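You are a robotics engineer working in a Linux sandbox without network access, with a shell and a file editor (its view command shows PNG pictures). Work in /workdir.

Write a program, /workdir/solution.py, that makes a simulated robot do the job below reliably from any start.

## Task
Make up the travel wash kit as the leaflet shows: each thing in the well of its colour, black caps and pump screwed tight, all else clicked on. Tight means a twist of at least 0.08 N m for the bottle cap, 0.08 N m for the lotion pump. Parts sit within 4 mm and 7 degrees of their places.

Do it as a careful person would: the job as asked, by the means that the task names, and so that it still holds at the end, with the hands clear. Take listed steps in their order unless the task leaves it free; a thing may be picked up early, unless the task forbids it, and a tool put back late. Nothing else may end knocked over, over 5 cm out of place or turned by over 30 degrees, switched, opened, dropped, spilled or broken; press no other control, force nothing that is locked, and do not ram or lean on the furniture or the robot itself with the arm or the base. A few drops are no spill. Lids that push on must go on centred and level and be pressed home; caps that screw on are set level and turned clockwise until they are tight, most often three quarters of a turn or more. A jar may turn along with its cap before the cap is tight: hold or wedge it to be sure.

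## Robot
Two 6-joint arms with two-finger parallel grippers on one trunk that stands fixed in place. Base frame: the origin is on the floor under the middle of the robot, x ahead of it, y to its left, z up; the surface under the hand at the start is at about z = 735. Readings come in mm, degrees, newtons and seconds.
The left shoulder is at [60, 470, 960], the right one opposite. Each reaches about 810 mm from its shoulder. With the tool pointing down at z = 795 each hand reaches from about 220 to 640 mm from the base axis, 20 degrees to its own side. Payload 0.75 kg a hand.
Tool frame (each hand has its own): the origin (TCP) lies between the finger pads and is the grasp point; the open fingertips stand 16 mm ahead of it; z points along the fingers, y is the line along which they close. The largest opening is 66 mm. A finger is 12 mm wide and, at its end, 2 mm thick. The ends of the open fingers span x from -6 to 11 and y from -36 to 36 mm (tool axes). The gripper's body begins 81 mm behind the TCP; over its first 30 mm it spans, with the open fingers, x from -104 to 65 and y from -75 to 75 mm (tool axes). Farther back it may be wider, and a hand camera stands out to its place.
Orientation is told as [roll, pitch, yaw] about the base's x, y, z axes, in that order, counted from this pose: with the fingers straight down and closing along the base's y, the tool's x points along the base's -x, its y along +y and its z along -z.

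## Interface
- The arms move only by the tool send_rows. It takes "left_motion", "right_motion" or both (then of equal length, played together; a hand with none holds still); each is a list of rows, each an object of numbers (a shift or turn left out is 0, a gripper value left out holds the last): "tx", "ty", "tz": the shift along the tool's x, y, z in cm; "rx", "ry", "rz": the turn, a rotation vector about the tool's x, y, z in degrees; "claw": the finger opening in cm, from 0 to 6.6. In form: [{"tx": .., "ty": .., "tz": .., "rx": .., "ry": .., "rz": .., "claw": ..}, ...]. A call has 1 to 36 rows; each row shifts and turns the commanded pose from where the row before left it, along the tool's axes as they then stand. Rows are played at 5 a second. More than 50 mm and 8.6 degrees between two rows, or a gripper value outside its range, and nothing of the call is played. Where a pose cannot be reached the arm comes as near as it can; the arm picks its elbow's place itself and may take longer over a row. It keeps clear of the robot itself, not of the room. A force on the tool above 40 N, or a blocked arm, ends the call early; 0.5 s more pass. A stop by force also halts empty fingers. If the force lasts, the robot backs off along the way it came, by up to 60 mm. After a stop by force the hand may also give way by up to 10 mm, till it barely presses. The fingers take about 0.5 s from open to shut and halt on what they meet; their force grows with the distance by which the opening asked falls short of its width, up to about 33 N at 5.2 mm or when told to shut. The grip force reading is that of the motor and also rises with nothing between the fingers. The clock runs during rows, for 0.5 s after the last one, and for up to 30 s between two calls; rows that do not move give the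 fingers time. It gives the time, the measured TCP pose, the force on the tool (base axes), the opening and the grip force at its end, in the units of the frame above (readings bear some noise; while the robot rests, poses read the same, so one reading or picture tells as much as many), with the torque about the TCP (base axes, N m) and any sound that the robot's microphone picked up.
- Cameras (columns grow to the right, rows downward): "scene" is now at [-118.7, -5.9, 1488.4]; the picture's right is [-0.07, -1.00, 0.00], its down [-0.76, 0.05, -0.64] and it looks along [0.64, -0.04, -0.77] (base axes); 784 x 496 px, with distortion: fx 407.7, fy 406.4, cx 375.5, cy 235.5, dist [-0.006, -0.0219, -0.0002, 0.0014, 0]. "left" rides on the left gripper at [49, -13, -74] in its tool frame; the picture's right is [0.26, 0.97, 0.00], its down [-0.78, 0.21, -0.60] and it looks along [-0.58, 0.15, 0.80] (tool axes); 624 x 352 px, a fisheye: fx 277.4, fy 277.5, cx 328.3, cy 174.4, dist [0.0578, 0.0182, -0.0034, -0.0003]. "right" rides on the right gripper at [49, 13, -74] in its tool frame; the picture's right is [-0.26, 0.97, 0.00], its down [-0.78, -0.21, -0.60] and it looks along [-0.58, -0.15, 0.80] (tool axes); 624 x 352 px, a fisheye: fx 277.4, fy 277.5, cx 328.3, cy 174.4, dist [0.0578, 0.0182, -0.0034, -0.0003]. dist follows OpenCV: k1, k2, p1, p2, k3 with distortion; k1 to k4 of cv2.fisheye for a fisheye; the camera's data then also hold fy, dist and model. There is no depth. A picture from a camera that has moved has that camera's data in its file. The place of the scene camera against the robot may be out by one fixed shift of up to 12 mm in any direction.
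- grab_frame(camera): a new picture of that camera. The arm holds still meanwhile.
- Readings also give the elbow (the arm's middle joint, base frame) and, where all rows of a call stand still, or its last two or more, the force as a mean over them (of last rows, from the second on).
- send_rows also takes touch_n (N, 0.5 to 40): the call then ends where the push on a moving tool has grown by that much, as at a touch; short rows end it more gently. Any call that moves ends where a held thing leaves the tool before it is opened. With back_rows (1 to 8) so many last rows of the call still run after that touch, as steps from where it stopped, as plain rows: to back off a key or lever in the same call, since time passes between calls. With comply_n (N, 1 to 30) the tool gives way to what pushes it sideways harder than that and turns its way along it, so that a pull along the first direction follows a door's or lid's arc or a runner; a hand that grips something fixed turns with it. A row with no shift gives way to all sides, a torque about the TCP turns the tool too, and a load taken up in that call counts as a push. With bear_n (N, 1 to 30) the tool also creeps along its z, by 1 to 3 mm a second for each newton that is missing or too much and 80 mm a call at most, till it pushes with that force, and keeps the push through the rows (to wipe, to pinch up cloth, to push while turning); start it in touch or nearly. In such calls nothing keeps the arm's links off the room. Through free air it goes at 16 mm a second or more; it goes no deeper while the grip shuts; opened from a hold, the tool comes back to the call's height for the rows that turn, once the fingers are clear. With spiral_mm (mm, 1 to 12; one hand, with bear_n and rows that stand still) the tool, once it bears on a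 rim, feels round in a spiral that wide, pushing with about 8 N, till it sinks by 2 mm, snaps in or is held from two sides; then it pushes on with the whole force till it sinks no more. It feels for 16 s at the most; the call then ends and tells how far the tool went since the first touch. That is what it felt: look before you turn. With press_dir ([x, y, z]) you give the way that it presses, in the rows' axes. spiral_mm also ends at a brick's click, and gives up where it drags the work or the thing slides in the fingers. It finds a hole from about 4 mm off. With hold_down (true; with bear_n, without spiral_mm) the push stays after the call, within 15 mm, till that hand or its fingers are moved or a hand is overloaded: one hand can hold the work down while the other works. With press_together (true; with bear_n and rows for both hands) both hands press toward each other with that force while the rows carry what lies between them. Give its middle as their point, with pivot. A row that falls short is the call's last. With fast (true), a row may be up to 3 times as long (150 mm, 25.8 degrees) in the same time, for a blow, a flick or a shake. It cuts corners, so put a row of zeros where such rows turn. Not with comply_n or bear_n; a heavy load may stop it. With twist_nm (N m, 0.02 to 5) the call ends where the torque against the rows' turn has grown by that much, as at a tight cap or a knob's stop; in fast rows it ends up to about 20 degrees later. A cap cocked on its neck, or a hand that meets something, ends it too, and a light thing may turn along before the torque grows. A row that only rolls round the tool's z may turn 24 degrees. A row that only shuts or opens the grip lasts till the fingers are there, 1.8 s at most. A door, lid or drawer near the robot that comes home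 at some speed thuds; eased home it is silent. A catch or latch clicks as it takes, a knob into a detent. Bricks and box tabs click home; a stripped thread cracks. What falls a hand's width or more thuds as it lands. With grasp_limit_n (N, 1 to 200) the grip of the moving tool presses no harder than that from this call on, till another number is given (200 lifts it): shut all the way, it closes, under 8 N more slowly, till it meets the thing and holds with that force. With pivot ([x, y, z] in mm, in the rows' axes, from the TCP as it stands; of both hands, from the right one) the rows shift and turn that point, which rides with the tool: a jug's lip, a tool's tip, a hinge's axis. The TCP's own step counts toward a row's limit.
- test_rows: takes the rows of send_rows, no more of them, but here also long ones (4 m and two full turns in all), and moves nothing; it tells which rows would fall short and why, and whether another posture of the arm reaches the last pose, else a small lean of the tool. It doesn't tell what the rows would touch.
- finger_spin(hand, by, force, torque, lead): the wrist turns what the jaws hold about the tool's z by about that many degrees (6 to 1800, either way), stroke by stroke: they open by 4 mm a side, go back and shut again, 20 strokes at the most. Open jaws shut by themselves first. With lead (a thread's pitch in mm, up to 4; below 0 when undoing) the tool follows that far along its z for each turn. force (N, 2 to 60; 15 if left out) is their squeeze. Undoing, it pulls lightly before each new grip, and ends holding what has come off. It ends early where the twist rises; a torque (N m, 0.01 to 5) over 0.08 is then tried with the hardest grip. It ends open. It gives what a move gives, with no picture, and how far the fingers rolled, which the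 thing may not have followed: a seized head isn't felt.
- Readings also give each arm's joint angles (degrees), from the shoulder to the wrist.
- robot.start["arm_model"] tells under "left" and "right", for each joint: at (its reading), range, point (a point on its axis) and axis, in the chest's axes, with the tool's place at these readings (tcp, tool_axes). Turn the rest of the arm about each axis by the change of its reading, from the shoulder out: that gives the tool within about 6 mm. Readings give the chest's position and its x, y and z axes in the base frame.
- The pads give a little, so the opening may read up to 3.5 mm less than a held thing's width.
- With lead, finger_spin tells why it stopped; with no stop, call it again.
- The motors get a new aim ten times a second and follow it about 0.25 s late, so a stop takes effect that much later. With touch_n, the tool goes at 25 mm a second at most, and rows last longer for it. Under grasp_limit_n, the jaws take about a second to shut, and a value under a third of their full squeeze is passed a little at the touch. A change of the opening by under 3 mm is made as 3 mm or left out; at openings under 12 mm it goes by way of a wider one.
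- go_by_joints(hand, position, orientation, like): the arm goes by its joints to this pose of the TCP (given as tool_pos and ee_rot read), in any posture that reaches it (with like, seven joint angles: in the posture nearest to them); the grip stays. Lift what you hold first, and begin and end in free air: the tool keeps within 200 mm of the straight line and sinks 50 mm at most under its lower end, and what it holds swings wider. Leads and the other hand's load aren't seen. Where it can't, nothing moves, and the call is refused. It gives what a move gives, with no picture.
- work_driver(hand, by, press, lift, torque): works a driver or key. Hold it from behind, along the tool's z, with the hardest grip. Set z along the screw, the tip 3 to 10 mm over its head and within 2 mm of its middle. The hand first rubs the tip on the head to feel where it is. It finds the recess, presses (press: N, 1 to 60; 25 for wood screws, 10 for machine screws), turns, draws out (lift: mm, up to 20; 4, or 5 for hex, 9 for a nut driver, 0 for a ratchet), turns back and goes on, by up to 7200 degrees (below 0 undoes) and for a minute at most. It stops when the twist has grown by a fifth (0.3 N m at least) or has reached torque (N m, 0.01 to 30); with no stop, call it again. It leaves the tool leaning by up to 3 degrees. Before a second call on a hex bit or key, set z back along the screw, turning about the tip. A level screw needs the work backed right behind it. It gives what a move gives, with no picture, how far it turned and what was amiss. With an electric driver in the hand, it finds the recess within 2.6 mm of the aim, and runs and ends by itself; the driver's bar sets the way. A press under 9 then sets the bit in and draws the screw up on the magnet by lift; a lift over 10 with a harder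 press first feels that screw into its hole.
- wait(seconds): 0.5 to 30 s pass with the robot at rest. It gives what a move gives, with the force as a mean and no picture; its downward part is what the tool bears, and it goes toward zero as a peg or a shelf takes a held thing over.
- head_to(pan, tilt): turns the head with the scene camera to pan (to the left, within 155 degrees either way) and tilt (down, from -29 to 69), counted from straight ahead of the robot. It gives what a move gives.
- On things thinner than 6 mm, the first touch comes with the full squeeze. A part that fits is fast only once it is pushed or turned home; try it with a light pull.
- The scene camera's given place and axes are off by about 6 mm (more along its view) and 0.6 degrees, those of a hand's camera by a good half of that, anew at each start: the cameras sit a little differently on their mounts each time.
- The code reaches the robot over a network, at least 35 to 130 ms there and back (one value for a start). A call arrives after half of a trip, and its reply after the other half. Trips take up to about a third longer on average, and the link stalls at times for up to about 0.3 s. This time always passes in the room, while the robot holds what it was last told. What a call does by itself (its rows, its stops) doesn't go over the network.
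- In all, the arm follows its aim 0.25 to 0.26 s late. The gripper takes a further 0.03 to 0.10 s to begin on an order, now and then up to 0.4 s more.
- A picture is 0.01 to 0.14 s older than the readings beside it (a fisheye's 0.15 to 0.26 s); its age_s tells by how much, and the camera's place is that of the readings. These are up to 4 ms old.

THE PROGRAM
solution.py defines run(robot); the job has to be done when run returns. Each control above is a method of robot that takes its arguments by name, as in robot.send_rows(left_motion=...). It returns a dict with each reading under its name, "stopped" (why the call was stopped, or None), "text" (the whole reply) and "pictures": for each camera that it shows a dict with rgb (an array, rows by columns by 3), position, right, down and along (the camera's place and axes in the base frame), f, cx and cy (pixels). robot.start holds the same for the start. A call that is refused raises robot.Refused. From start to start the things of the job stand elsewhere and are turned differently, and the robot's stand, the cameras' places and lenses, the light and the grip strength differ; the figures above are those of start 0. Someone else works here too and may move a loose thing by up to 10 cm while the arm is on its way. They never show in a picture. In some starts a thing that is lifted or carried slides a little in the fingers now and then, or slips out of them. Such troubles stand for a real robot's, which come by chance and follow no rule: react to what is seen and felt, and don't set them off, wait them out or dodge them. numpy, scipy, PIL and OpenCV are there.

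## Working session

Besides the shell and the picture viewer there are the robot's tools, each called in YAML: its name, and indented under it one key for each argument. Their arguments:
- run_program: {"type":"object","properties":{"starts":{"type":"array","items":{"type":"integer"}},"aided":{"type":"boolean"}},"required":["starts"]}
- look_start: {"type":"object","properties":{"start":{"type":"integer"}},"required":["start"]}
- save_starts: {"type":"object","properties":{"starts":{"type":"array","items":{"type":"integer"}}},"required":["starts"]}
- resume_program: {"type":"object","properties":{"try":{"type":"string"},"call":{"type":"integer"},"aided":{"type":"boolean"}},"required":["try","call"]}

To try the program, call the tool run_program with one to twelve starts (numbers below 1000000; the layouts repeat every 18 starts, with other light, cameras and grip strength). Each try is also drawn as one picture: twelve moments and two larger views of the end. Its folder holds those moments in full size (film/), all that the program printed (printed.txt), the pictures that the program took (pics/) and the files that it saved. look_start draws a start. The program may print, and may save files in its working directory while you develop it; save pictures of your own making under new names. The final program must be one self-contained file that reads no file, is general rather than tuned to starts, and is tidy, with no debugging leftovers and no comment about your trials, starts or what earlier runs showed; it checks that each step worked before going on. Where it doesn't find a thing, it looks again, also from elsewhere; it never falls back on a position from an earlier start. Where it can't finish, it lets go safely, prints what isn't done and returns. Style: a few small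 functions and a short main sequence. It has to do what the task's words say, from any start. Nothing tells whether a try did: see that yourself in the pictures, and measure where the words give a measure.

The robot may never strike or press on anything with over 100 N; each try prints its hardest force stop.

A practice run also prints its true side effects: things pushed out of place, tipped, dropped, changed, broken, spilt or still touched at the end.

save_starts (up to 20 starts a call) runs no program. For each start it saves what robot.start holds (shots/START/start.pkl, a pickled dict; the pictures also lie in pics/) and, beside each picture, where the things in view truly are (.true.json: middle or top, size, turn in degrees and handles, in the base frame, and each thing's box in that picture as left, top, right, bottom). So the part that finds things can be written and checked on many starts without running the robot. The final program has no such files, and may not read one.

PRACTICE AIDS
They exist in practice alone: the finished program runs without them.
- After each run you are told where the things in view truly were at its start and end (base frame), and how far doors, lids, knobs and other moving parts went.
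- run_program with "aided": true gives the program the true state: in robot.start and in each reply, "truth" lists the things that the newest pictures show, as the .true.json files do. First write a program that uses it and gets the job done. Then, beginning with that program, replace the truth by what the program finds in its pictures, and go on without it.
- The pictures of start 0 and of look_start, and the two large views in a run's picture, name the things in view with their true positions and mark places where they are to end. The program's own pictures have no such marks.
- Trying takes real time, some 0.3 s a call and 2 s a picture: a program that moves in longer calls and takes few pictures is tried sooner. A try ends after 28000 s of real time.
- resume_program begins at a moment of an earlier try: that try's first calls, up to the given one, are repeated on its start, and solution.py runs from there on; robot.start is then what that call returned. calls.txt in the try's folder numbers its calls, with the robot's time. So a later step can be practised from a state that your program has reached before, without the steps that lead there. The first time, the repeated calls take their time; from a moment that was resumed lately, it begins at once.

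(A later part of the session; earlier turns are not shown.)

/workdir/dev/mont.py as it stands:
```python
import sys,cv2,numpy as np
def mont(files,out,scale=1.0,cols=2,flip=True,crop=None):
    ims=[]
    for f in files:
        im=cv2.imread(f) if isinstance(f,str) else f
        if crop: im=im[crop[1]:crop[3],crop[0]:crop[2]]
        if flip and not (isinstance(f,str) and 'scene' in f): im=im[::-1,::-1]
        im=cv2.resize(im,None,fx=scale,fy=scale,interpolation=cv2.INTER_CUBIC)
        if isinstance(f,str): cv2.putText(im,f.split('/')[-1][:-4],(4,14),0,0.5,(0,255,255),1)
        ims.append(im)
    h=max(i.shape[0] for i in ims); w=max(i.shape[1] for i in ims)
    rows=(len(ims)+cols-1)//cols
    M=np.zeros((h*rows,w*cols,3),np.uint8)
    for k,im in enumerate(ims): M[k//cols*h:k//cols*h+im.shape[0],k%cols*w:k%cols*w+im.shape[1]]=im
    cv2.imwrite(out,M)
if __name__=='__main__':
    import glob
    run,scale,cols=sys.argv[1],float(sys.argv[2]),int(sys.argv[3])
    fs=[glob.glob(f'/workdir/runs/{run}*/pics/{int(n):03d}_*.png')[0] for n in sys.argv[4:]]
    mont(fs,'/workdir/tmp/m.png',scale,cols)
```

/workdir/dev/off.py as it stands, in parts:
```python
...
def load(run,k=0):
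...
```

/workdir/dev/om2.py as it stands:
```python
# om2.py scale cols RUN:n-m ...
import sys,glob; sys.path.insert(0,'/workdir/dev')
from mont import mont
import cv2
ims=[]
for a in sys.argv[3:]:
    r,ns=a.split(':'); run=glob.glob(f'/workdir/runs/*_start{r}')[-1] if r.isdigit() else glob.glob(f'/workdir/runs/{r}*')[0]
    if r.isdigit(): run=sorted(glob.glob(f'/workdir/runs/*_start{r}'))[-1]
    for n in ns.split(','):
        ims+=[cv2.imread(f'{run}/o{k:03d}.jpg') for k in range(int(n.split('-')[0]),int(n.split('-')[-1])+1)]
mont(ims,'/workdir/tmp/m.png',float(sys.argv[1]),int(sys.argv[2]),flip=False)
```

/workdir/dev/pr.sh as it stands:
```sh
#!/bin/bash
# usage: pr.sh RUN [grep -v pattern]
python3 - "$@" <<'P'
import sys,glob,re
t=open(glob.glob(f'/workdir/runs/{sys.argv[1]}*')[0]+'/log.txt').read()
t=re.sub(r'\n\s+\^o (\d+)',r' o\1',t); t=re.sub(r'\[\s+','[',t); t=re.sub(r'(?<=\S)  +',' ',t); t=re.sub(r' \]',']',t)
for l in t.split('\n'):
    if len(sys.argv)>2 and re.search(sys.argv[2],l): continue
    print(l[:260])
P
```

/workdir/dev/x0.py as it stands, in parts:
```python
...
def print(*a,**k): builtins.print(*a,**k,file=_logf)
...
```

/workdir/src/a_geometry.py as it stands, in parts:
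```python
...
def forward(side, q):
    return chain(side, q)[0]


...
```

View /workdir/runs/024_start44/film.png

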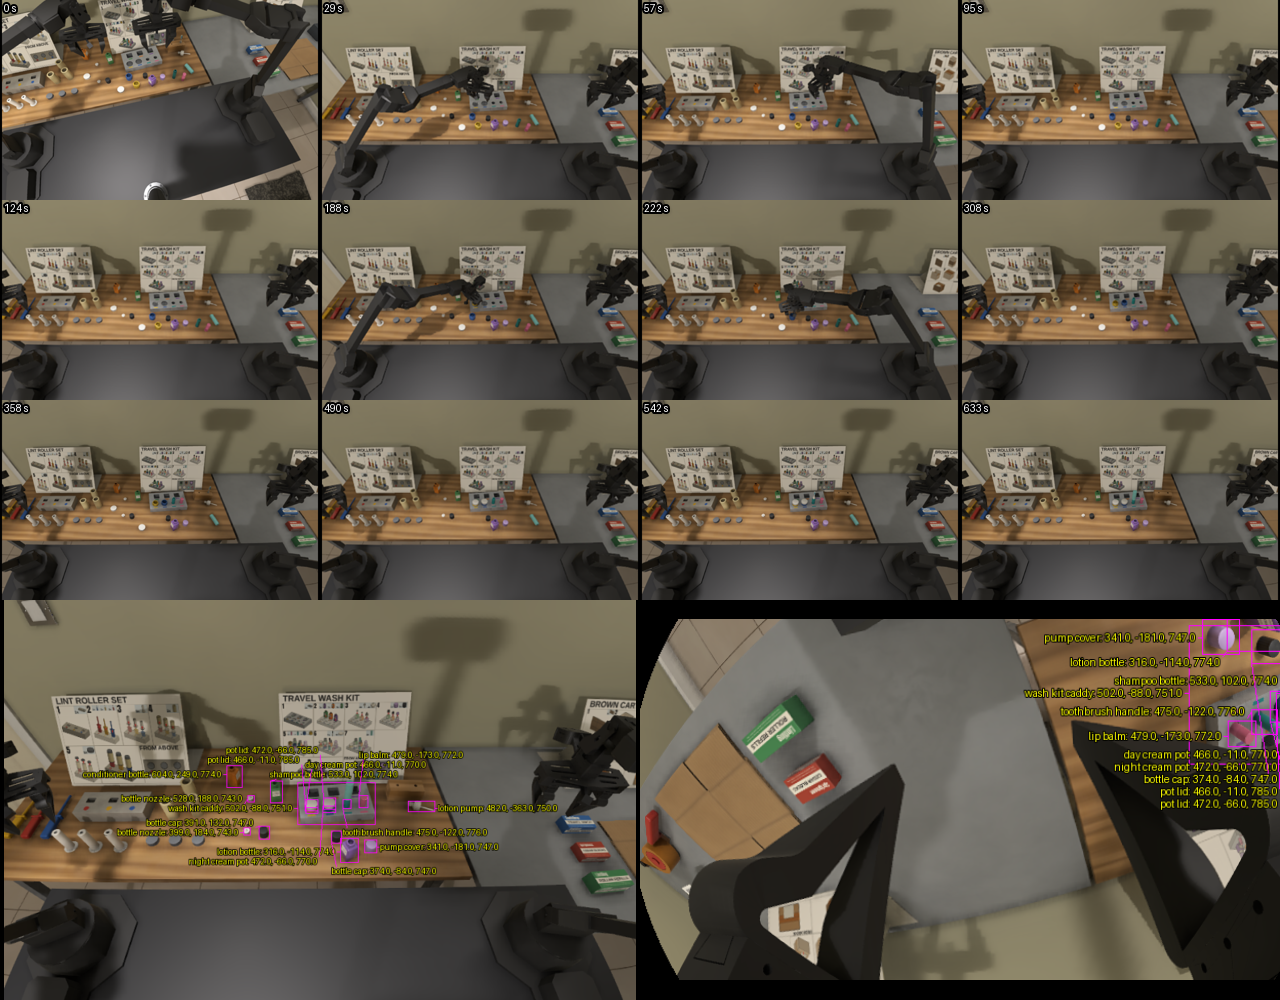

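```bash
cd /workdir && python3 dev/om2.py 0.8 4 43:50,51,52,54,57,59,61,67,69,72; for s in 44 45 46; do echo "--- $s"; bash dev/pr.sh 024_start$s 'travel|search|caddy|TRUTH' | sed -n '/===== toothbrush head/,$p' | sed 's/ M \[.*\] w/ w/; s/ t [0-9.]* p \[[^]]*\]//; s/drift \(\[[^]]*\]\).*/d \1/' | cut -c1-130; done
```

```text
--- 44
===== toothbrush head t 485.2 call 298 real 440
  plan toothbrush head 4.7 right 6 w 14 29 -87 -86 [474.24 -124.41 811.32] True
      see toothbrush head [-0.74 -3.48 -0.19] [-4.07 -2.37 2.33] 0.57 127 o50
      glide miss [0.14 0.03 -0.63] d [0.1 0.02 -0.44]
      see toothbrush head [-5.04 -1.17 -0.11] [-3.03 1.4 1.11] 0.53 124 o51
      glide miss [-4.44 -2.25 -4.65] d [-3.01 -1.55 -3.7]
      see toothbrush head [-7.53 1.88 0.96] [0.15 1.04 2.62] 0.55 143 o52
      glide miss [2.87 4.07 3.17] d [-0.99 1.3 -1.48]
   gripped err [2.67 3.67 2.88] [0.02 -0.09 0.03] F [-4.5 -0.63 3.68] w 11.5 32.7 
      see toothbrush head [0.03 -0.35 0.22] [-0.86 -0.77 -0.77] 0.6 98 o53
      see toothbrush head [0.05 0.09 -0.46] [0.15 0.35 -0.82] 0.52 84 o54
      see toothbrush handle [0.63 0.09 0.02] [0.21 -0.21 0.] 0.84 109 o55
      glide miss [1.67 -2.16 -1.97] d [1.17 -1.51 -1.38]
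      see toothbrush head [0.25 -0.08 -0.66] [-0.19 0.74 1.83] 0.54 92 o56
      see toothbrush handle [0.29 -0.22 0.05] [0.04 -0.02 -0.] 0.86 90 o57
      glide miss [1.25 -1.37 -1.19] d [2.04 -2.47 -2.21]
      glide miss [0.21 0.05 0.89] d [2.19 -2.44 -1.58]
      glide miss [-0.51 0.13 1.49] d [1.83 -2.35 -0.54]
   down 10 err [0.13 1.04 10.27] [-0.03 -0.37 0.11] F [3. 1.7 4.5] w 11.5 33.4 
   down 8 err [0.64 1.33 9.26] [0. -0.46 0.11] F [2. 1.7 5.1] w 11.5 33.4 
   press 6 err [-0.47 0.35 3.3] [-0.26 -0.03 0.19] F [-1.57 -1.37 13.64] w 11.5 32.8 
      TEXT 325 heard: snap
   press 10 err [-0.75 -0.16 -2.11] [-0.39 0.03 0.17] F [1.64 1.32 22.85] w 11.5 33.1 
   eased err [0.76 0.53 -1.74] [-0.15 -0.31 0.38] F [1.7 1.1 7.6] w 11.5 32.9 
      see toothbrush handle [1.13 0.08 0.04] [-0.26 0.48 -0.] 0.84 38 o58
      see toothbrush head [0.21 0.32 -1.89] [1.23 -1.69 -0.] 0.65 159 o59
   INSPECT toothbrush head [0.21 0.32 -1.89] 1.6
===== brush cover t 536.3 call 332 real 498
      see brush cover [5.67 2.15 3.23] [-0.57 1.81 -0.28] 1.0 123 o60
   hollow 0.72210824 sight [0.7 0.02 0.71]
  plan brush cover 4.6 right 42 w 22 37 18 175 [474.92 -123.68 804.] True
      see brush cover [-1.74 -0.82 -3.14] [-0.36 1.13 0.87] 0.8 89 o61
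      glide miss [-1.84 -0.75 -0.19] d [-1.29 -0.53 -0.13]
      see brush cover [-7.27 -2.37 -1.22] [0.15 -0.49 -0.01] 0.9 109 o62
      glide miss [0.47 0.27 -0.25] d [-0.96 -0.34 -0.31]
      see brush cover [-3.84 -1.34 -2.67] [0.31 -1.16 0.2] 0.84 100 o63
      glide miss [-0.25 0.32 -0.68] d [-1.13 -0.12 -0.78]
   gripped err [0.46 -0.2 -0.71] [-0.2 0.06 0.11] F [-4.02 -1.72 6.36] w 21.1 32.9 
      see brush cover [0.4 -0.02 0.44] [0.26 -0.62 -0.19] 0.84 59 o64
      see brush cover [0.08 0.17 -0.48] [0.03 0.05 -0.09] 0.87 61 o65
      see toothbrush handle [-0. 0. 0.] [0. 0. -0.] 0.0 0 o66
      glide miss [-0.34 0.63 -1.58] d [-0.24 0.44 -1.1]
      see brush cover [0.12 0.25 -0.39] [0.1 -0. -0.14] 0.86 60 o67
      see toothbrush handle [0. 0. -0.] [-0. 0. 0.] 0.0 0 o68
      glide miss [-0.19 0.85 1.45] d [-0.38 1.04 -0.09]
      glide miss [-0.5 -0.35 -0.1] d [-0.73 0.8 -0.16]
      glide miss [-0.29 -0.29 -0.66] d [-0.93 0.59 -0.62]
   down 60 err [0.4 0. 60.09] [0.27 0.03 -0.07] F [-0.2 3. 4.8] w 21.1 32.9 
   down 54 err [0.69 -0.53 54.65] [0.34 -0.01 -0.11] F [0.2 0.9 3.2] w 21.1 33.0 
   down 48 err [0.13 -0.13 48.39] [0.14 0.29 -0.12] F [0.6 2.4 4.] w 21.1 33.6 
   down 43 err [1.03 0.33 42.35] [0.13 0.16 -0.23] F [1.1 2.9 4.9] w 21.1 33.0 
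   down 37 err [0.72 -0.18 36.53] [0.05 0.13 -0.31] F [1.2 2.8 3.9] w 21.1 32.9 
   down 31 err [0.61 -0.8 29.6] [-0.02 0.2 -0.38] F [0.7 2.1 3.3] w 21.1 33.1 
   down 25 err [0.72 -0.82 23.76] [-0.03 0.16 -0.29] F [-0.6 1.1 3.2] w 21.1 31.9 
   down 19 err [0.92 -0.64 18.73] [0.11 0.01 -0.46] F [1.5 2.5 3.6] w 21.1 32.6 
   down 14 err [1.13 -1.06 13.7] [0.09 -0.13 -0.37] F [1.3 2.8 3.9] w 21.1 32.6 
   down 8 err [1.75 -0.28 9.75] [0.29 -0.39 -0.37] F [1. 2.4 6.1] w 21.1 33.2 
   down 2 err [2.47 0.79 9.72] [0.32 -1.02 -0.11] F [-0.2 2.2 11.9] w 21.1 33.6 
      TEXT 373 heard: snap
   press 6 err [0.45 0.52 2.62] [-0.2 -0.17 0.25] F [2.73 4.5 12.23] w 21.1 33.1 
   eased err [0.81 0.91 2.83] [-0.22 -0.37 0.55] F [3. 7.7 7.6] w 21.1 33.2 
      see toothbrush handle [0.15 -0.03 0.] [0.08 0.04 0.] 0.83 24 o69
      see brush cover [-0.24 -0.06 2.4] [-0.05 2.54 0.] 0.83 102 o70
   INSPECT brush cover [-0.24 -0.06 2.4] 2.6
END t 632.5 real 592

--- 45
===== toothbrush head t 460.3 call 291 real 426
  plan toothbrush head 4.7 right 6 w 14 29 -94 -90 [430.22 -115.37 811.22] True
      see toothbrush head [0.8 -3.97 -0.94] [-2.38 0.2 -0.15] 0.44 100 o48
toothbrush head: it is not where it was
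  plan toothbrush head 4.7 right 6 w 14 29 -104 -90 [430.26 -115.4 811.23] True
      see toothbrush head [-4.16 3.88 1.15] [0.66 1.86 0.35] 0.64 167 o49
      glide miss [0.01 1.63 -0.42] d [0. 1.14 -0.29]
      see toothbrush head [-4.11 4.71 0.] [0.48 1.84 4.41] 0.63 156 o50
      glide miss [-0.52 -0.43 -0.1] d [-0.36 0.84 -0.37]
      see toothbrush head [-1.05 5.83 -2.68] [0.19 -0.07 4.08] 0.56 129 o51
      glide miss [2.8 1.45 1.32] d [1.61 1.86 0.55]
   gripped err [2.5 1.65 1.11] [0.28 -0.33 -0.01] F [-4.68 -1.59 3.75] w 11.5 28.3 
      see toothbrush head [-0.24 -0.45 0.37] [-0.4 -0.02 3.32] 0.59 106 o52
      see toothbrush head [-0.27 0.03 0.25] [0.39 0.12 4.06] 0.69 120 o53
      see toothbrush handle [0.41 -0.72 0.04] [0.23 -0.03 -0.] 0.85 107 o54
      glide miss [1.06 -1.37 -1.26] d [0.74 -0.96 -0.88]
      see toothbrush head [-0.2 -0.12 0.17] [0.03 0.09 2.22] 0.65 115 o55
      see toothbrush handle [0.58 0.2 0.] [0.81 -0.14 -0.] 0.85 89 o56
      glide miss [-0.16 0.76 -0.32] d [0.63 -0.43 -1.1]
      glide miss [-0.54 -0.52 0.18] d [0.26 -0.79 -0.98]
      glide miss [-0.18 0.34 0.28] d [0.13 -0.55 -0.78]
   down 10 err [-0.08 -0.33 10.76] [0.07 -0.02 -0.07] F [2. 2.5 5.1] w 11.5 28.3 
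   down 8 err [0.32 0.08 9.26] [0.13 -0.11 -0.07] F [0.7 2.3 5.4] w 11.5 28.6 
   press 6 err [-0.27 -0.01 3.24] [0.1 0.12 -0.06] F [4.55 4.28 14.55] w 11.5 27.8 
      TEXT 326 heard: snap
   press 10 err [0.23 0.1 -1.67] [0.02 0.06 -0.07] F [3.71 3.04 23.96] w 11.5 27.9 
   eased err [0.73 0.6 -1.66] [0.21 -0.05 -0.05] F [-3.6 -3.6 9.2] w 11.5 28.1 
      see toothbrush handle [1.17 -0.06 0.04] [0.22 0.53 0.] 0.85 39 o57
      see toothbrush head [0.13 0.23 -0.6] [0.01 -2.47 -0.01] 0.77 189 o58
   INSPECT toothbrush head [0.13 0.23 -0.6] 1.9
===== brush cover t 524.7 call 333 real 493
      see brush cover [1.2 0.73 1.65] [1.02 0.06 -0.01] 0.89 109 o59
   hollow 0.405555 sight [0.71 -0.02 0.71]
      see brush cover [-0.91 0.38 -1.02] [0.39 0.04 -0.16] 0.79 97 o60
   hollow 0.0037810206 sight [0.83 0.04 0.56]
  plan brush cover 5.0 right 66 w 22 37 94 36 [431.12 -115. 804.01] True
      see brush cover [-0.71 -0.53 -0.03] [0.23 0. 0.21] 0.99 73 o61
      glide miss [0.42 -0.16 -0.32] d [0.29 -0.11 -0.22]
      see brush cover [-1.01 0.92 5.34] [-0.17 -0.03 -0.09] 0.89 85 o62
      glide miss [-0.66 0.84 -0.33] d [-0.17 0.48 -0.45]
      see brush cover [-1.05 0.37 3.42] [0.12 0.02 -0.08] 0.89 85 o63
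      glide miss [1.11 0.81 0.1] d [0.61 1.05 -0.38]
   gripped err [1.32 0.31 -0.1] [0.09 -0.17 -0.02] F [1.26 3.03 4.85] w 21.5 28.1 
      see brush cover [-0.29 -0.5 1.25] [-0.58 0.21 0.17] 0.94 73 o64
      see brush cover [0.17 0.17 -0.02] [0.07 -0.24 0.07] 0.83 65 o65
      see toothbrush handle [0. 0. 0.] [-0. 0. 0.] 0.0 0 o66
      glide miss [-0.7 -0.61 -0.18] d [-0.49 -0.42 -0.12]
      see brush cover [-0.05 -0.02 0.03] [-0.18 0.12 0.16] 0.85 66 o67
      see toothbrush handle [0. 0. 0.] [-0. 0. 0.] 0.0 0 o68
      glide miss [1.44 -0.34 -1.] d [0.52 -0.66 -0.82]
      glide miss [0.85 -0.61 -0.31] d [1.11 -1.09 -1.04]
      glide miss [0.2 -0.03 -0.53] d [1.25 -1.11 -1.41]
   down 60 err [-0.34 0.62 63.57] [0.26 -0.35 -0.15] F [2.4 2.1 6.8] w 21.5 27.6 
   down 54 err [0.51 1.94 63.57] [0.74 -1.12 -0.15] F [1.4 1.9 10.9] w 21.5 27.4 
      #o 69 blocked
      see brush cover [-0.09 0. 0.03] [-0.2 0.18 0.12] 0.87 68 o70
      see toothbrush handle [0. 0. 0.] [-0. 0. 0.] 0.0 0 o71
      glide miss [0.45 -0.37 1.35] d [1.56 -1.37 -0.46]
      see brush cover [-0.02 0.03 0.04] [-0.19 0.11 0.09] 0.83 65 o72
      see toothbrush handle [0. 0. 0.] [-0. 0. 0.] 0.0 0 o73
      glide miss [-0.24 0.42 -0.38] d [1.4 -1.07 -0.73]
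      glide miss [-1.24 0.76 -0.19] d [0.53 -0.54 -0.86]
      glide miss [-0.79 1.05 -1.01] d [-0.02 0.19 -1.57]
   down 60 err [0.88 0.09 63.58] [0.31 -0.21 -0.04] F [1.5 3. 6.2] w 21.5 27.8 
   down 54 err [2.24 0.41 63.58] [0.81 -0.85 -0.06] F [0.8 0.8 9.5] w 21.5 28.0 
      #o 74 blocked
brush cover: it does not go into its seat
      see brush cover [0. 0.02 0.03] [0.06 0.25 0.03] 0.96 75 o75
      glide miss [0.7 -1.45 -1.21] d [0.49 -1.02 -0.85]
      glide miss [-0.5 -1.74 -1.04] d [0.15 -2.23 -1.57]
   down 9 err [0.6 -0.13 9.24] [-0.11 0.29 -0.25] F [-6.5 -7.6 3.8] w 21.5 28.2 
   down 4 err [0.4 -0.11 4.42] [-0.01 0.3 -0.35] F [-6.5 -6.1 4.4] w 21.5 28.1 
   down -1 err [1.09 0.5 1.01] [-0. 0.12 -0.37] F [-6.9 -6.9 6.1] w 21.5 28.4 
   down -5 err [1.49 0.6 1.01] [0. 0.02 -0.33] F [-8.5 -6.7 14.6] w 21.5 27.7 
      see brush cover [-1.31 -1.92 -0.94] [-0.23 -0. -0.64] 0.92 113 o76
   hollow 0.46491414 sight [0.73 0.01 0.69]
  plan brush cover 4.7 right 66 w 22 37 92 36 [431.1 -115. 804.] True
      see brush cover [-1.24 1.34 -0.03] [0.17 0. 0.33] 0.97 74 o77
      glide miss [0.42 0.71 -0.23] d [0.3 0.5 -0.16]
      see brush cover [-1.1 2.71 4.64] [-0.19 -0.03 0.12] 0.93 89 o78
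      glide miss [-0.66 0.03 -0.65] d [-0.16 0.52 -0.61]
      see brush cover [-1.1 1.54 2.54] [0.11 0.02 0.08] 0.94 90 o79
      glide miss [0.3 -0.03 -0.12] d [0.05 0.49 -0.7]
   gripped err [0.39 -0.62 -0.43] [0.01 0.02 0.04] F [2.17 3.68 5.69] w 20.7 28.0 
      see brush cover [-0.4 0.17 0.61] [-0.28 0.02 0.06] 0.97 73 o80
      see brush cover [-0.21 -0.07 0.03] [-0.25 0.41 -0.02] 0.87 65 o81
      see toothbrush handle [0. 0. -0.] [-0. 0. -0.] 0.0 0 o82
      glide miss [0.7 -0.45 -1.34] d [0.49 -0.32 -0.93]
      see brush cover [-0.05 0.01 0.02] [-0.18 0.16 0.02] 0.88 66 o83
      see toothbrush handle [0. 0. -0.] [-0. 0. -0.] 0.0 0 o84
      glide miss [0.46 0.22 0.5] d [0.81 -0.16 -0.58]
      glide miss [-0.13 -0.44 -0.32] d [0.72 -0.47 -0.81]
      glide miss [-0.28 0.04 -0.13] d [0.52 -0.44 -0.9]
   down 60 err [0.18 0.79 63.45] [0.2 -0.49 -0.12] F [1.2 1.4 5.8] w 20.7 27.8 
   down 54 err [2.14 1.4 63.46] [0.91 -1.23 -0.26] F [0.9 -0.4 10.3] w 20.7 27.6 
      #o 85 blocked
      see brush cover [-0.17 -0.02 0.02] [-0.23 0.37 -0.01] 0.88 66 o86
      see toothbrush handle [0. 0. -0.] [-0. 0. -0.] 0.0 0 o87
      glide miss [0.6 -0.32 1.06] d [0.94 -0.67 -0.16]
      see brush cover [-0.27 -0.08 0.02] [-0.27 0.51 0.01] 0.93 70 o88
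      see toothbrush handle [0. 0. -0.] [-0. 0. -0.] 0.0 0 o89
      glide miss [-0.3 -0.88 -1.76] d [0.74 -1.28 -1.39]
      glide miss [-0.79 0.25 -0.67] d [0.18 -1.11 -1.86]
      glide miss [-0.64 0.22 0.52] d [-0.27 -0.95 -1.5]
   down 60 err [0.42 0.87 63.7] [-0.02 -0.34 0.11] F [1.6 2. 7.2] w 20.7 28.3 
   down 54 err [1.98 1.09 63.5] [0.62 -1. 0.08] F [0.1 0.2 9.9] w 20.7 27.6 
      #o 90 blocked
brush cover: it does not go into its seat
      see brush cover [-0.09 0.03 -0.05] [0.1 0.12 -0.14] 0.97 73 o91
      glide miss [0.17 -1.31 -1.28] d [0.12 -0.92 -0.89]
      glide miss [-0.63 -1.9 -1.01] d [-0.32 -2.24 -1.6]
   down 9 err [1.36 1.32 8.67] [0.01 0.23 -0.29] F [-6.3 -7.1 4.1] w 20.7 28.1 
   down 4 err [0.96 1.12 5.15] [0.01 0.32 -0.43] F [-6.7 -7.5 4.2] w 20.7 27.8 
   down -1 err [2.15 1.95 0.55] [0.13 -0.13 -0.33] F [-4.5 -3.7 6.5] w 20.7 28.4 
   down -5 err [2.34 2.06 0.45] [0.03 -0.22 -0.19] F [-8.9 -8.4 13.8] w 20.7 28.1 
END t 707.9 real 651

--- 46
===== toothbrush head t 487.5 call 288 real 451
  plan toothbrush head 5.4 right 18 w 14 29 -69 -93 [473.61 -21.49 810.8] True
      see toothbrush head [-2.31 0.57 -0.81] [0.66 -0.61 -0.88] 0.75 140 o48
      glide miss [0.41 -0.65 -0.82] d [0.28 -0.45 -0.57]
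      see toothbrush head [0.31 4.02 -5.36] [-0.67 1.46 0.69] 0.65 142 o49
      glide miss [0.05 1.1 -0.68] d [0.32 0.32 -1.05]
      see toothbrush head [-0.17 3.53 -3.87] [-1.41 1.95 0.98] 0.65 151 o50
      glide miss [0.54 -0.57 0.11] d [0.69 -0.08 -0.97]
   gripped err [0.48 -0.05 0.13] [0.21 -0.64 0.16] F [-16.92 -3.3 2.86] w 11.4 31.3 
      see toothbrush head [0.16 0.02 0.54] [2.45 -1.37 -1.54] 0.53 126 o51
      see toothbrush head [0.46 0.02 -0.85] [-0.64 0.66 -0.51] 0.57 136 o52
      see toothbrush handle [0.56 -0.5 -0.01] [-0.4 -0.81 -0.] 0.77 95 o53
      glide miss [0.94 -4.45 -15.71] d [0.66 -3.11 -6.]
      see toothbrush head [0.25 0.16 -0.04] [0.47 -0.57 -0.04] 0.55 131 o54
      see toothbrush handle [1.54 0.54 0.03] [-0.69 0.16 0.] 0.81 50 o55
      glide miss [-0.4 -1.65 1.38] d [0.38 -4.27 -5.04]
      glide miss [-0.05 -0.07 -0.32] d [0.34 -4.32 -5.26]
      glide miss [-0.64 -0.25 -1.14] d [-0.1 -4.5 -6.]
   down 10 err [0.68 1.77 10.92] [-0.32 0.06 0.12] F [-8.8 -9.8 1.] w 11.4 31.1 
   down 8 err [0.57 1.77 10.62] [-0.32 0.06 0.12] F [-13.1 -13.7 0.6] w 11.4 30.8 
   press 6 err [1.05 2.39 10.02] [-0.26 -0.01 0.13] F [-8.48 -8.52 13.59] w 11.4 30.3 
   press 10 err [-1.74 -1.56 -2.95] [-1.21 0.77 0.12] F [9.79 10.93 21.7] w 11.4 31.1 
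      TEXT 316 stopped in row 12 (right hand): the force on the tool passed its limit at 41 N (the readings are from after the sto
   press 14 err [-1.69 -1.68 -2.25] [-0.93 0.6 0.] F [-1.87 -2.19 36.45] w 11.4 30.9 stopped in row 12 (right hand): the force on 
   eased err [4.14 4.79 9.89] [0.53 -0.69 -0.01] F [-13.7 -15.7 -0.5] w 11.4 31.2 
      see toothbrush handle [-0.52 -0.33 -0.04] [0.19 -0.27 -0.] 0.89 101 o56
      see toothbrush head [-0.09 -0.44 -1.78] [-1.93 0.68 -0.01] 0.49 122 o57
      see toothbrush handle [-0.59 -0.11 -0.05] [0.51 -0.31 -0.] 0.83 86 o58
      see toothbrush head [-0.28 0.22 -2.51] [-3.73 -0.59 -0.02] 0.51 117 o59
   INSPECT toothbrush head [-0.28 0.22 -2.51] 3.3
toothbrush head: it is not home
      see toothbrush head [-3.11 -4.19 -1.62] [-0.34 -1.95 6.55] 0.49 110 o60
toothbrush head: it is not where it was
===== brush cover t 563.3 call 334 real 528
      see brush cover [-4.27 3.47 3.24] [-2.42 0.05 -1.67] 0.85 105 o61
   hollow 0.18374199 sight [0.86 0.04 0.51]
      see brush cover [1.67 -3.11 -0.67] [0.58 -0.02 -0.32] 0.85 104 o62
   hollow 0.39955616 sight [0.81 -0.12 0.58]
  plan brush cover 7.9 right 84 w 22 37 -1 51 [471.9 -22.57 803.91] True
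      see brush cover [-3.43 1.92 0.92] [0.31 0.02 0.08] 0.95 78 o63
      glide miss [-1.36 -2.09 -1.22] d [-0.95 -1.46 -0.85]
      see brush cover [-8.51 5.35 0.41] [-0.17 0.03 -8.07] 0.19 23 o64
brush cover: it is not where it was
      see brush cover [-4.75 -6.27 1.14] [1.25 -0.41 1.34] 0.95 117 o65
   hollow 0.6018729 sight [0.72 -0.08 0.69]
  plan brush cover 5.9 right 72 w 22 37 72 51 [471.88 -22.48 803.92] True
      see brush cover [0.04 1.3 0.81] [0.09 -0.03 0.37] 0.95 75 o66
      glide miss [0.2 0.46 -0.44] d [0.14 0.32 -0.31]
      see brush cover [0.41 1.79 3.81] [0.07 -0.06 0.12] 0.88 86 o67
      glide miss [0.11 -0.36 -0.11] d [0.22 0.07 -0.39]
      see brush cover [0.01 1.79 2.21] [0.27 -0.09 0.14] 0.94 92 o68
      glide miss [-0.18 0.35 -0.48] d [0.09 0.32 -0.72]
   gripped err [-0.5 0.04 -1.4] [0.12 -0.16 0.04] F [-2.41 -0.48 3.46] w 20.9 31.1 
      see brush cover [-0.59 -0.38 -0.31] [0.14 -0.14 0.18] 0.92 68 o69
      see brush cover [-0.58 -0.49 -0.06] [-1.13 1. -0.17] 0.86 64 o70
      see toothbrush handle [0. 0. -0.] [0. -0. -0.] 0.0 0 o71
      glide miss [-0.05 -0.2 -1.79] d [-0.04 -0.14 -1.25]
      see brush cover [-0.16 -0.17 -0.04] [-0.74 0.41 0.02] 0.89 65 o72
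      see toothbrush handle [0. 0. -0.] [0. -0. -0.] 0.0 0 o73
      glide miss [1.02 -1.6 -1.66] d [0.68 -1.26 -2.42]
      glide miss [0.6 -1.68 -0.95] d [1.1 -2.44 -3.08]
      glide miss [-0.43 -0.85 -1.94] d [0.79 -3.03 -4.44]
   down 60 err [-1. -0.26 58.56] [-0.5 0.61 -0.22] F [-4.5 -3.8 4.7] w 20.9 31.3 
   down 54 err [-0.8 0.3 55.62] [-0.05 0.32 -0.16] F [0. 1.3 4.4] w 20.9 30.4 
   down 48 err [-0.08 1.33 50.] [-0.46 0.31 -0.08] F [-7.8 -6.7 4.4] w 20.9 31.1 
   down 43 err [1.2 1.18 44.87] [-0.23 0.23 -0.23] F [-5.8 -5.4 4.5] w 20.9 31.1 
   down 37 err [1.97 0.81 41.1] [-0.03 0.24 -0.49] F [-4.8 -3. 5.7] w 20.9 31.1 
   down 31 err [1.58 1.03 37.08] [0.08 0.21 -0.45] F [-2.3 -2.3 5.5] w 20.9 31.2 
   press 6 err [-1.87 -1.41 17.42] [-1.82 1.53 -0.23] F [2.19 2.16 3.41] w 20.9 31.0 
   press 10 err [-0.69 1.28 8.29] [-0.53 0.96 -0.43] F [-9.23 -8.94 19.38] w 20.9 31.5 
   press 14 err [0.01 0.35 4.54] [0.08 0.93 -0.22] F [-8.19 -6.52 30.58] w 20.9 31.9 
      TEXT 391 heard: snap
   press 18 err [-4.36 -2.04 -19.14] [-2.02 1.85 -0.09] F [-4.92 -3. 29.36] w 20.9 31.4 
   eased err [1.17 4.33 -18.81] [-0.57 0.31 -0.03] F [-9.7 -9.4 5.4] w 20.9 31.0 
      see toothbrush handle [0.08 0.46 0.] [0.39 -0.07 0.] 0.75 15 o74
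      see brush cover [-0.16 -0. 4.57] [-0.58 1.48 0.01] 0.85 104 o75
   INSPECT brush cover [-0.16 -0. 4.57] 1.2
brush cover: it is not home
END t 687.3 real 633
```

View /workdir/tmp/m.png

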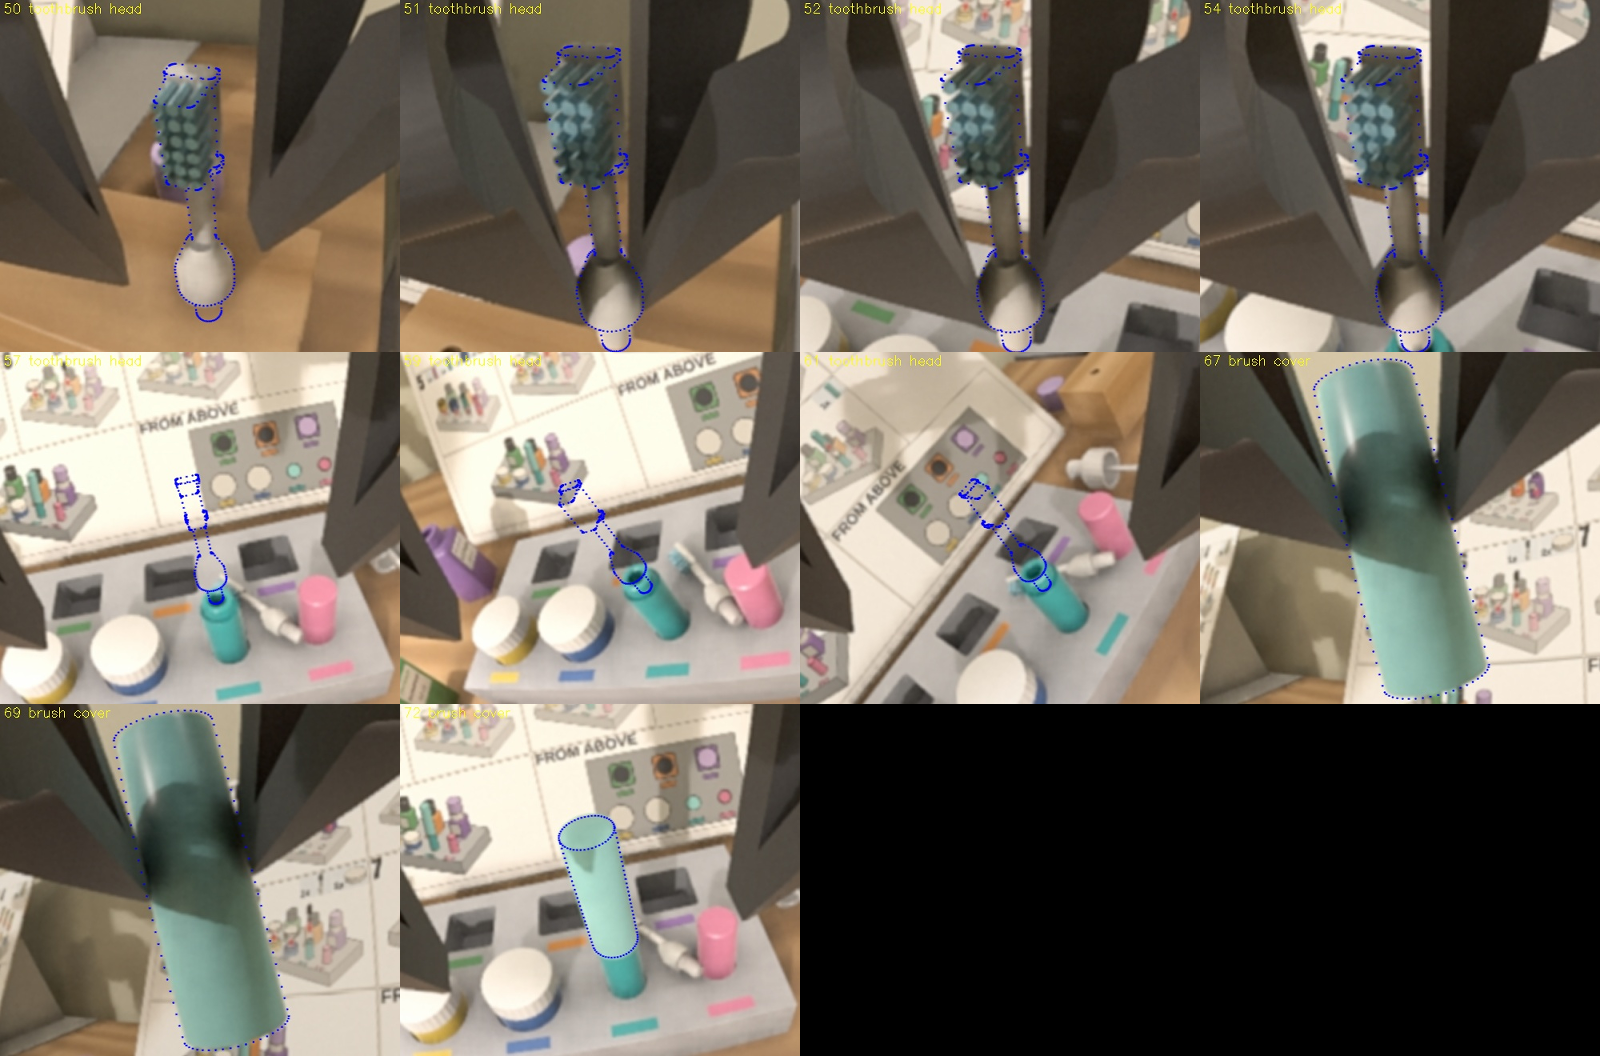

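```bash
cd /workdir && sed -n '1,3p;300,312p' runs/024_start43/calls.txt; cat > tmp/a.py <<'E'
import sys,pickle; sys.path.insert(0,'/workdir/dev')
from lib import *
np.set_printoptions(precision=2,suppress=True,linewidth=200)
for S in (43,44,45,46):
    D=pickle.load(open(f'/workdir/runs/024_start{S}/sent.pkl','rb'))
    g=[]
    for i,d in enumerate(D):
        if d[1]=='anchor':
            nxt=[e for e in D[i+1:] if e[0]==d[0]][:1]
            if not nxt: continue
            f=lambda d:(forward(d[0],d[2])-forward(d[0],d[3]))[:3,3]
            g.append((np.linalg.norm(f(d)),i,d[0],f(D[i-1]),f(d),f(nxt[0]),nxt[0][7],nxt[0][2]-nxt[0][3]))
    for x in sorted(g,key=lambda x:-x[0])[:7]: print(S,round(x[0],1),*x[1:])
L=pickle.load(open(f'/workdir/runs/024_start43/log.pkl','rb'))
print(set(l[:200] for _,d in L for l in d['r']['text'].split('\n') if 'joints allow' in l))
E
python3 tmp/a.py
```

```text
1 1.2 s head_to
2 5.3 s send_rows
3 6.2 s go_by_joints
300 493.1 s send_rows
301 494.5 s send_rows
302 497.5 s send_rows
303 497.6 s grab_frame
304 501.5 s send_rows
305 502.4 s go_by_joints
306 502.5 s grab_frame
307 504.6 s send_rows
308 504.7 s grab_frame
309 505.9 s send_rows
310 506.9 s send_rows
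311 507.9 s send_rows
312 509.7 s send_rows
43 31.1 87 right [ -0.44  -6.19 -30.38] [ -0.94  -5.99 -30.48] [ -1.64  -5.29 -30.18] 1 [-0.1   2.72  0.05  0.16  0.01 -0.3 ]
43 30.3 8 left [ -0.71   2.33 -30.53] [ -0.91   2.23 -30.23] [ -0.91   2.23 -30.23] 1 [ 0.04  2.91  0.16  0.01 -0.14 -0.12]
43 27.1 112 left [ -1.41   6.11 -26.01] [ -2.51   6.21 -26.21] [ -2.51   6.21 -26.21] 1 [ 0.16  2.54  0.26 -0.06  0.18  0.17]
43 26.8 17 left [ -3.38   2.15 -26.18] [ -3.58   2.25 -26.48] [ -3.58   2.25 -26.48] 1 [-0.04  2.73  0.03  0.07  0.37 -0.02]
43 25.3 139 right [ -1.    -4.54 -24.58] [ -1.5   -4.94 -24.78] [ -1.5   -4.94 -24.78] 1 [-0.14  2.7  -0.1  -0.06  0.26 -0.17]
43 24.4 314 right [  1.03  -2.02 -25.9 ] [  0.33  -1.42 -24.4 ] [-1.04  0.19 -4.08] 10 [ 0.12  0.31 -0.03  0.39  0.37 -0.44]
43 24.2 166 right [ -4.13  -6.16 -23.23] [ -3.93  -6.26 -23.03] [ -3.93  -6.26 -23.03] 1 [-0.14  2.34  0.48  0.31  0.06 -0.2 ]
44 32.8 17 left [ -3.84   1.9  -32.76] [ -3.84   1.8  -32.56] [ -3.84   1.8  -32.46] 1 [-0.13  2.65  0.74 -0.04 -0.31 -0.11]
44 31.1 11 left [ -2.44   1.76 -31.61] [ -2.64   1.36 -30.91] [ -2.64   1.36 -30.81] 1 [-0.16  2.78  0.21  0.13 -0.03 -0.04]
44 29.8 14 left [ -0.5    2.74 -29.77] [ -0.4    2.74 -29.67] [ -0.4    2.74 -29.67] 1 [ 0.17  3.09 -0.48 -0.25  0.39 -0.23]
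44 28.5 87 left [ -0.63   5.66 -27.01] [ -1.63   6.06 -27.81] [ -1.63   6.06 -27.81] 1 [ 0.24  2.8  -0.26 -0.59  0.56  0.48]
44 26.8 192 left [ -1.71   5.29 -26.77] [ -1.71   4.99 -26.27] [ -1.71   4.99 -26.27] 1 [ 0.07  2.58 -0.02  0.07  0.27  0.  ]
44 25.2 225 right [ -3.96  -3.02 -24.47] [ -4.16  -3.22 -24.67] [ -4.16  -3.32 -24.67] 1 [ 0.21  2.68  0.02 -0.14  0.26  0.45]
44 23.9 112 right [ -1.26  -4.32 -23.32] [ -1.56  -4.92 -23.32] [ -1.66  -5.02 -23.32] 1 [-0.15  2.64 -0.18 -0.02  0.36 -0.15]
45 30.1 221 left [  0.25   5.57 -31.79] [ -0.75   4.67 -29.69] [ -0.85   4.77 -29.89] 1 [ 0.17  3.07 -0.35 -0.1   0.43  0.34]
45 29.4 11 left [ -3.57   1.28 -28.7 ] [ -3.57   2.08 -29.1 ] [ -3.57   2.08 -29.1 ] 1 [-0.2   2.8   0.12 -0.11  0.05 -0.25]
45 27.8 114 right [ -4.08  -6.72 -27.42] [ -4.38  -6.42 -26.72] [ -4.38  -6.42 -26.62] 1 [ 0.13  2.56  0.69 -0.53 -0.14  0.34]
45 27.6 17 left [ -3.38   1.57 -27.38] [ -3.38   1.57 -27.38] [ -3.38   1.57 -27.38] 1 [-0.15  2.76 -0.09  0.17  0.32  0.04]
45 25.1 195 left [  0.34   4.8  -24.43] [ -0.46   5.5  -24.53] [ -0.46   5.5  -24.53] 1 [ 0.23  2.57 -0.15 -0.34  0.42  0.51]
45 23.8 28 right [ -1.97  -0.47 -23.66] [ -2.17  -0.87 -23.66] [ -2.17  -0.87 -23.66] 1 [0.06 2.62 0.   0.01 0.24 0.35]
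45 19.8 37 right [ -1.55  -2.94 -19.41] [ -1.55  -3.04 -19.51] [ -1.55  -3.04 -19.51] 1 [-0.14  2.33 -0.02  0.38  0.25 -0.23]
46 38.7 87 right [ -3.37  -8.49 -38.69] [ -3.37  -8.19 -37.69] [ -3.37  -8.19 -37.69] 1 [-0.14  2.68  1.13  0.17 -0.35 -0.23]
46 33.4 28 right [ -2.39  -0.85 -33.95] [ -3.39  -1.55 -33.15] [ -3.49  -1.55 -33.25] 1 [ 0.16  2.84  0.46 -0.28 -0.14  0.37]
46 28.3 31 right [ -1.83  -2.51 -28.43] [ -2.03  -2.11 -28.13] [ -2.03  -2.11 -28.13] 1 [-0.04  2.84 -0.03 -0.01  0.05 -0.1 ]
46 28.1 217 left [ -4.48   6.95 -29.03] [ -3.58   6.05 -27.23] [ -3.48   5.95 -27.13] 1 [ 0.1   2.49  0.64 -0.13 -0.13  0.14]
46 27.8 20 left [ -2.86   0.71 -26.83] [ -3.06   1.41 -27.63] [ -3.06   1.41 -27.73] 1 [-0.22  2.54  0.38  0.57 -0.23 -0.55]
46 27.7 139 right [ -0.15  -4.3  -25.98] [ -1.35  -4.8  -27.28] [ -1.35  -4.8  -27.28] 1 [-0.16  2.9  -0.22 -0.09  0.31 -0.07]
46 25.8 34 right [ -1.24  -3.14 -24.83] [ -2.04  -3.14 -25.53] [ -2.04  -3.14 -25.53] 1 [-0.06  2.67  0.02 -0.03  0.24 -0.11]
{"right joints allow a turn about the tool's z of: [220.0, -130.0]", "right joints allow a turn about the tool's z of: [30.0, -320.0]", "right joints allow a turn about the tool's z of: [160.0, -190.0]", "right joints allow a turn about the tool's z of: [160.0, -180.0]", "left joints allow a turn about the tool's z of: [120.0, -220.0]", "left joints allow a turn about the tool's z of: [240.0, -100.0]", "left joints allow a turn about the tool's z of: [170.0, -170.0]", "right joints allow a turn about the tool's z of: [130.0, -220.0]", "right joints allow a turn about the tool's z of: [100.0, -240.0]", "right joints allow a turn about the tool's z of: [110.0, -240.0]", "left joints allow a turn about the tool's z of: [130.0, -210.0]", "right joints allow a turn about the tool's z of: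 [170.0, -170.0]", "right joints allow a turn about the tool's z of: [180.0, -170.0]", "right joints allow a turn about the tool's z of: [190.0, -160.0]", "right joints allow a turn about the tool's z of: [120.0, -220.0]", "left joints allow a turn about the tool's z of: [160.0, -190.0]", "right joints allow a turn about the tool's z of: [210.0, -130.0]"}
```

```bash
cd /workdir && cat > tmp/a.py <<'E'
import sys,pickle; sys.path.insert(0,'/workdir/dev')
from lib import *
np.set_printoptions(precision=2,suppress=True,linewidth=200)
for S in (43,44,46):
    D=pickle.load(open(f'/workdir/runs/024_start{S}/sent.pkl','rb'))
    for i,d in enumerate(D):
        if 10<d[6]<13: print(S,i,d[1][0],d[2].round(1),d[2]-d[3],(forward(d[0],d[2])-forward(d[0],d[3]))[:3,3].round(1),''.join('+' if w>0 else '-' for w in d[4]),d[5][2],d[7])
E
python3 tmp/a.py
```

```text
43 228 s [ 19.1  37.   86.3   1.7  43.9 -13.5] [ 0.09  0.28  0.72 -0.2   0.26 -0.17] [-5.9 -1.7 -6.5] ++-+-- 0.0 3
43 229 s [ 18.8  32.8  83.8   1.2  50.8 -13.5] [-0.11  2.67  0.65 -0.05 -0.14 -0.34] [ -6.8  -3.5 -28.1] +---++ 0.0 12
43 230 s [48.6 44.5 57.9 -4.8 66.1 15. ] [-0.2   0.82 -0.04  0.01  0.86 -0.14] [-1.1 -4.4 -8.8] ++---+ 0.0 16
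43 231 a [48.5 44.6 57.8 -4.7 65.6 15. ] [-0.23  0.9  -0.11  0.09  0.32 -0.19] [ 0.3 -2.9 -8.8] ++---+ 0.0 0
43 232 s [48.6 44.7 62.3 -4.6 61.  11.5] [ 0.12  1.43 -0.26  0.03  0.35  0.2 ] [ -2.6  -1.  -13.3] -++--- 0.0 7
43 233 s [48.6 44.7 62.3 -4.6 61.  11.4] [ 0.01  1.3  -0.02  0.33  0.2  -0.42] [ -2.8  -1.5 -13.3] -++--- 0.0 2
43 234 s [48.6 44.7 62.2 -4.5 60.7 11.4] [-0.01  0.96 -0.12  0.38  0.32 -0.48] [-2.3 -1.1 -9.4] -++--- 0.0 2
43 235 s [48.6 44.7 62.4 -4.6 60.3 11.4] [ 0.01  0.8  -0.33  0.32  0.4  -0.42] [-1.6 -0.2 -6.6] -++--- 0.0 2
43 236 s [48.5 44.7 63.5 -4.7 58.9 11.4] [ 0.01  0.49 -0.11  0.28  0.29 -0.47] [-1.6 -0.5 -4.6] -++--- 0.0 6
43 237 s [48.6 44.9 63.6 -4.7 58.7 11.5] [ 0.04  0.53 -0.13  0.29  0.36 -0.44] [-2.  -0.5 -5. ] -++--- 0.0 3
43 238 s [48.5 44.9 63.8 -4.9 58.4 11.9] [ 0.03 -1.35 -0.52  0.02 -0.22 -0.01] [ 4.   5.  16.8] -++--- -6.0 10
43 239 s [48.6 45.1 64.1 -5.  58.1 11.9] [ 0.03 -2.38 -0.69 -0.07 -0.6  -0.02] [ 7.4  8.7 28.2] -++--- -10.0 8
43 240 s [48.5 46.1 63.7 -5.  57.4 11.8] [-0.08 -3.13 -1.57 -0.08 -0.87 -0.2 ] [13.8 14.2 40.5] -++--- -14.0 9
43 241 s [48.5 46.  63.9 -5.1 56.6 11.8] [0. 0. 0. 0. 0. 0.] [0. 0. 0.] -++--- -18.0 10
43 242 s [48.6 45.6 64.5 -5.2 56.6 12. ] [-0.23  1.11 -0.89 -0.07 -0.02 -0.35] [ 3.3 -0.  -6.2] -++--- 0.0 4
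44 235 s [ 13.8  37.6  83.2   1.1  54.5 -11.5] [ 0.1   0.31 -0.1  -0.16  0.18  0.09] [-0.9  0.3 -2.3] ++++-+ 0.0 3
44 236 s [ 13.8  33.6  80.7   1.   61.3 -11.4] [ 0.01  2.65  0.82 -0.16 -0.33 -0.17] [ -7.3  -2.2 -27.6] +--+++ 0.0 12
44 237 s [40.3 39.5 65.8 -0.9 68.  17.6] [-0.24  0.41  0.74  0.    0.46 -0.27] [-2.8 -5.5 -8.2] ++---+ 0.0 13
44 238 a [40.3 39.7 65.5 -0.8 68.1 17.6] [-0.27  0.54  0.48  0.1   0.56 -0.23] [-2.3 -5.  -8.1] ++---+ 0.0 0
44 239 s [40.5 39.6 68.5 -1.7 64.1 17.7] [-0.17  0.47 -0.07  0.24  0.24  0.02] [-0.4 -1.5 -4.3] -++--- 0.0 6
44 240 s [40.7 39.7 69.4 -2.4 62.8 20.4] [-0.16  0.44  0.12 -0.09 -0.05 -0.2 ] [ 0.3 -2.2 -4.9] -++--- 0.0 3
44 241 s [40.9 39.7 69.8 -2.4 62.3 20.6] [-0.12  0.24  0.26 -0.08 -0.21 -0.16] [ 0.1 -1.8 -3.6] -++--- 0.0 2
44 242 s [40.9 39.8 70.1 -2.4 61.9 20.6] [-0.07  0.08  0.32 -0.08 -0.1  -0.1 ] [-0.5 -1.7 -2.4] -++--- 0.0 2
44 243 s [40.9 40.6 70.2 -2.4 61.  20.7] [-0.    0.27 -0.01 -0.1   0.03 -0.02] [-0.2 -0.7 -2.6] -++--- 0.0 5
44 244 s [40.9 40.7 70.2 -2.4 60.8 20.7] [-0.    0.25 -0.17 -0.14  0.11 -0.  ] [ 0.3 -0.4 -1.6] -++--- 0.0 3
44 245 s [40.9 41.2 70.4 -2.3 60.6 20.5] [-0.04 -1.08 -0.46 -0.07 -0.22 -0.15] [ 4.7  3.3 12.8] -++--- -6.0 10
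44 246 s [40.9 41.6 70.7 -2.4 59.9 20.6] [ 0.01 -2.38 -0.81 -0.16 -0.07 -0.04] [ 8.3  6.6 26.8] -++--- -10.0 9
44 247 s [40.8 41.6 70.7 -2.4 59.6 20.4] [-0.01  0.27 -0.03 -0.14  0.17 -0.28] [-0.4 -1.1 -2.5] -++--- 0.0 12
46 227 s [ 11.5  51.1  59.2  21.3  60.5 -57.9] [-0.17  0.16  1.28  0.1  -0.64 -0.4 ] [-3.9 -2.7 -8.4] ++-+-- 0.0 3
46 228 s [ 11.5  47.9  56.5  20.2  66.7 -55.7] [-0.12  3.3   0.33 -0.14  0.15  0.25] [ -6.4  -2.9 -36.1] +---++ 0.0 12
46 229 s [46.5 47.2 52.7  4.6 64.6  8.8] [ 0.02 -0.04  1.69  0.23 -0.15 -0.01] [-5.1 -4.1 -9.7] ++---+ 0.0 19
46 230 a [46.5 47.4 52.4  4.5 64.6  8.8] [ 0.05  0.12  1.44  0.2  -0.16  0.03] [-4.7 -3.3 -9.9] ++---+ 0.0 0
46 231 s [46.5 47.8 56.9  3.2 59.6  8.8] [-0.24  1.95 -0.37  0.32  0.65 -0.32] [ -1.5  -3.9 -19.1] -++--- 0.0 7
46 232 s [46.5 49.5 51.5  3.7 64.5  8.9] [-0.14 -0.18  1.8   0.1  -0.76 -0.37] [-2.4 -4.4 -8.2] -++--- 0.0 3
46 233 s [46.5 50.4 50.8  3.6 64.6  9. ] [-0.1   0.18  1.22  0.03 -0.33 -0.31] [-2.4 -3.9 -9. ] -++--- 0.0 3
46 234 s [46.5 50.7 50.8  3.7 64.5  8.9] [-0.09  0.36  1.02  0.1  -0.01 -0.34] [ -3.   -4.1 -10. ] -++--- 0.0 2
46 235 s [46.5 51.3 50.6  3.7 63.7  9. ] [-0.04  0.48  0.6   0.14 -0.13 -0.32] [-2.1 -2.3 -8.7] -++--- 0.0 5
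46 236 s [46.5 51.3 50.7  3.7 63.6  9. ] [-0.04  0.37  0.5   0.15  0.09 -0.33] [-2.3 -2.3 -7. ] -++--- 0.0 3
46 237 s [46.5 51.5 50.5  3.7 63.5  9. ] [-0.02 -1.36 -0.35  0.08 -0.29 -0.3 ] [ 3.8  4.  16.9] -++--- -6.0 11
46 238 s [46.5 52.1 51.6  3.7 63.   9. ] [ 0.   -1.65 -0.67 -0.02 -0.35 -0.19] [ 5.8  6.  21.6] -++--- -10.0 9
46 239 s [46.5 51.7 52.2  3.7 62.4  9.1] [0. 0. 0. 0. 0. 0.] [0. 0. 0.] -++--- -14.0 12
46 240 s [46.5 51.6 50.3  3.7 62.5  9.1] [-0.01 -0.38  0.27  0.13 -0.07 -0.19] [-0.3  0.   2.5] -++--- 0.0 6
```

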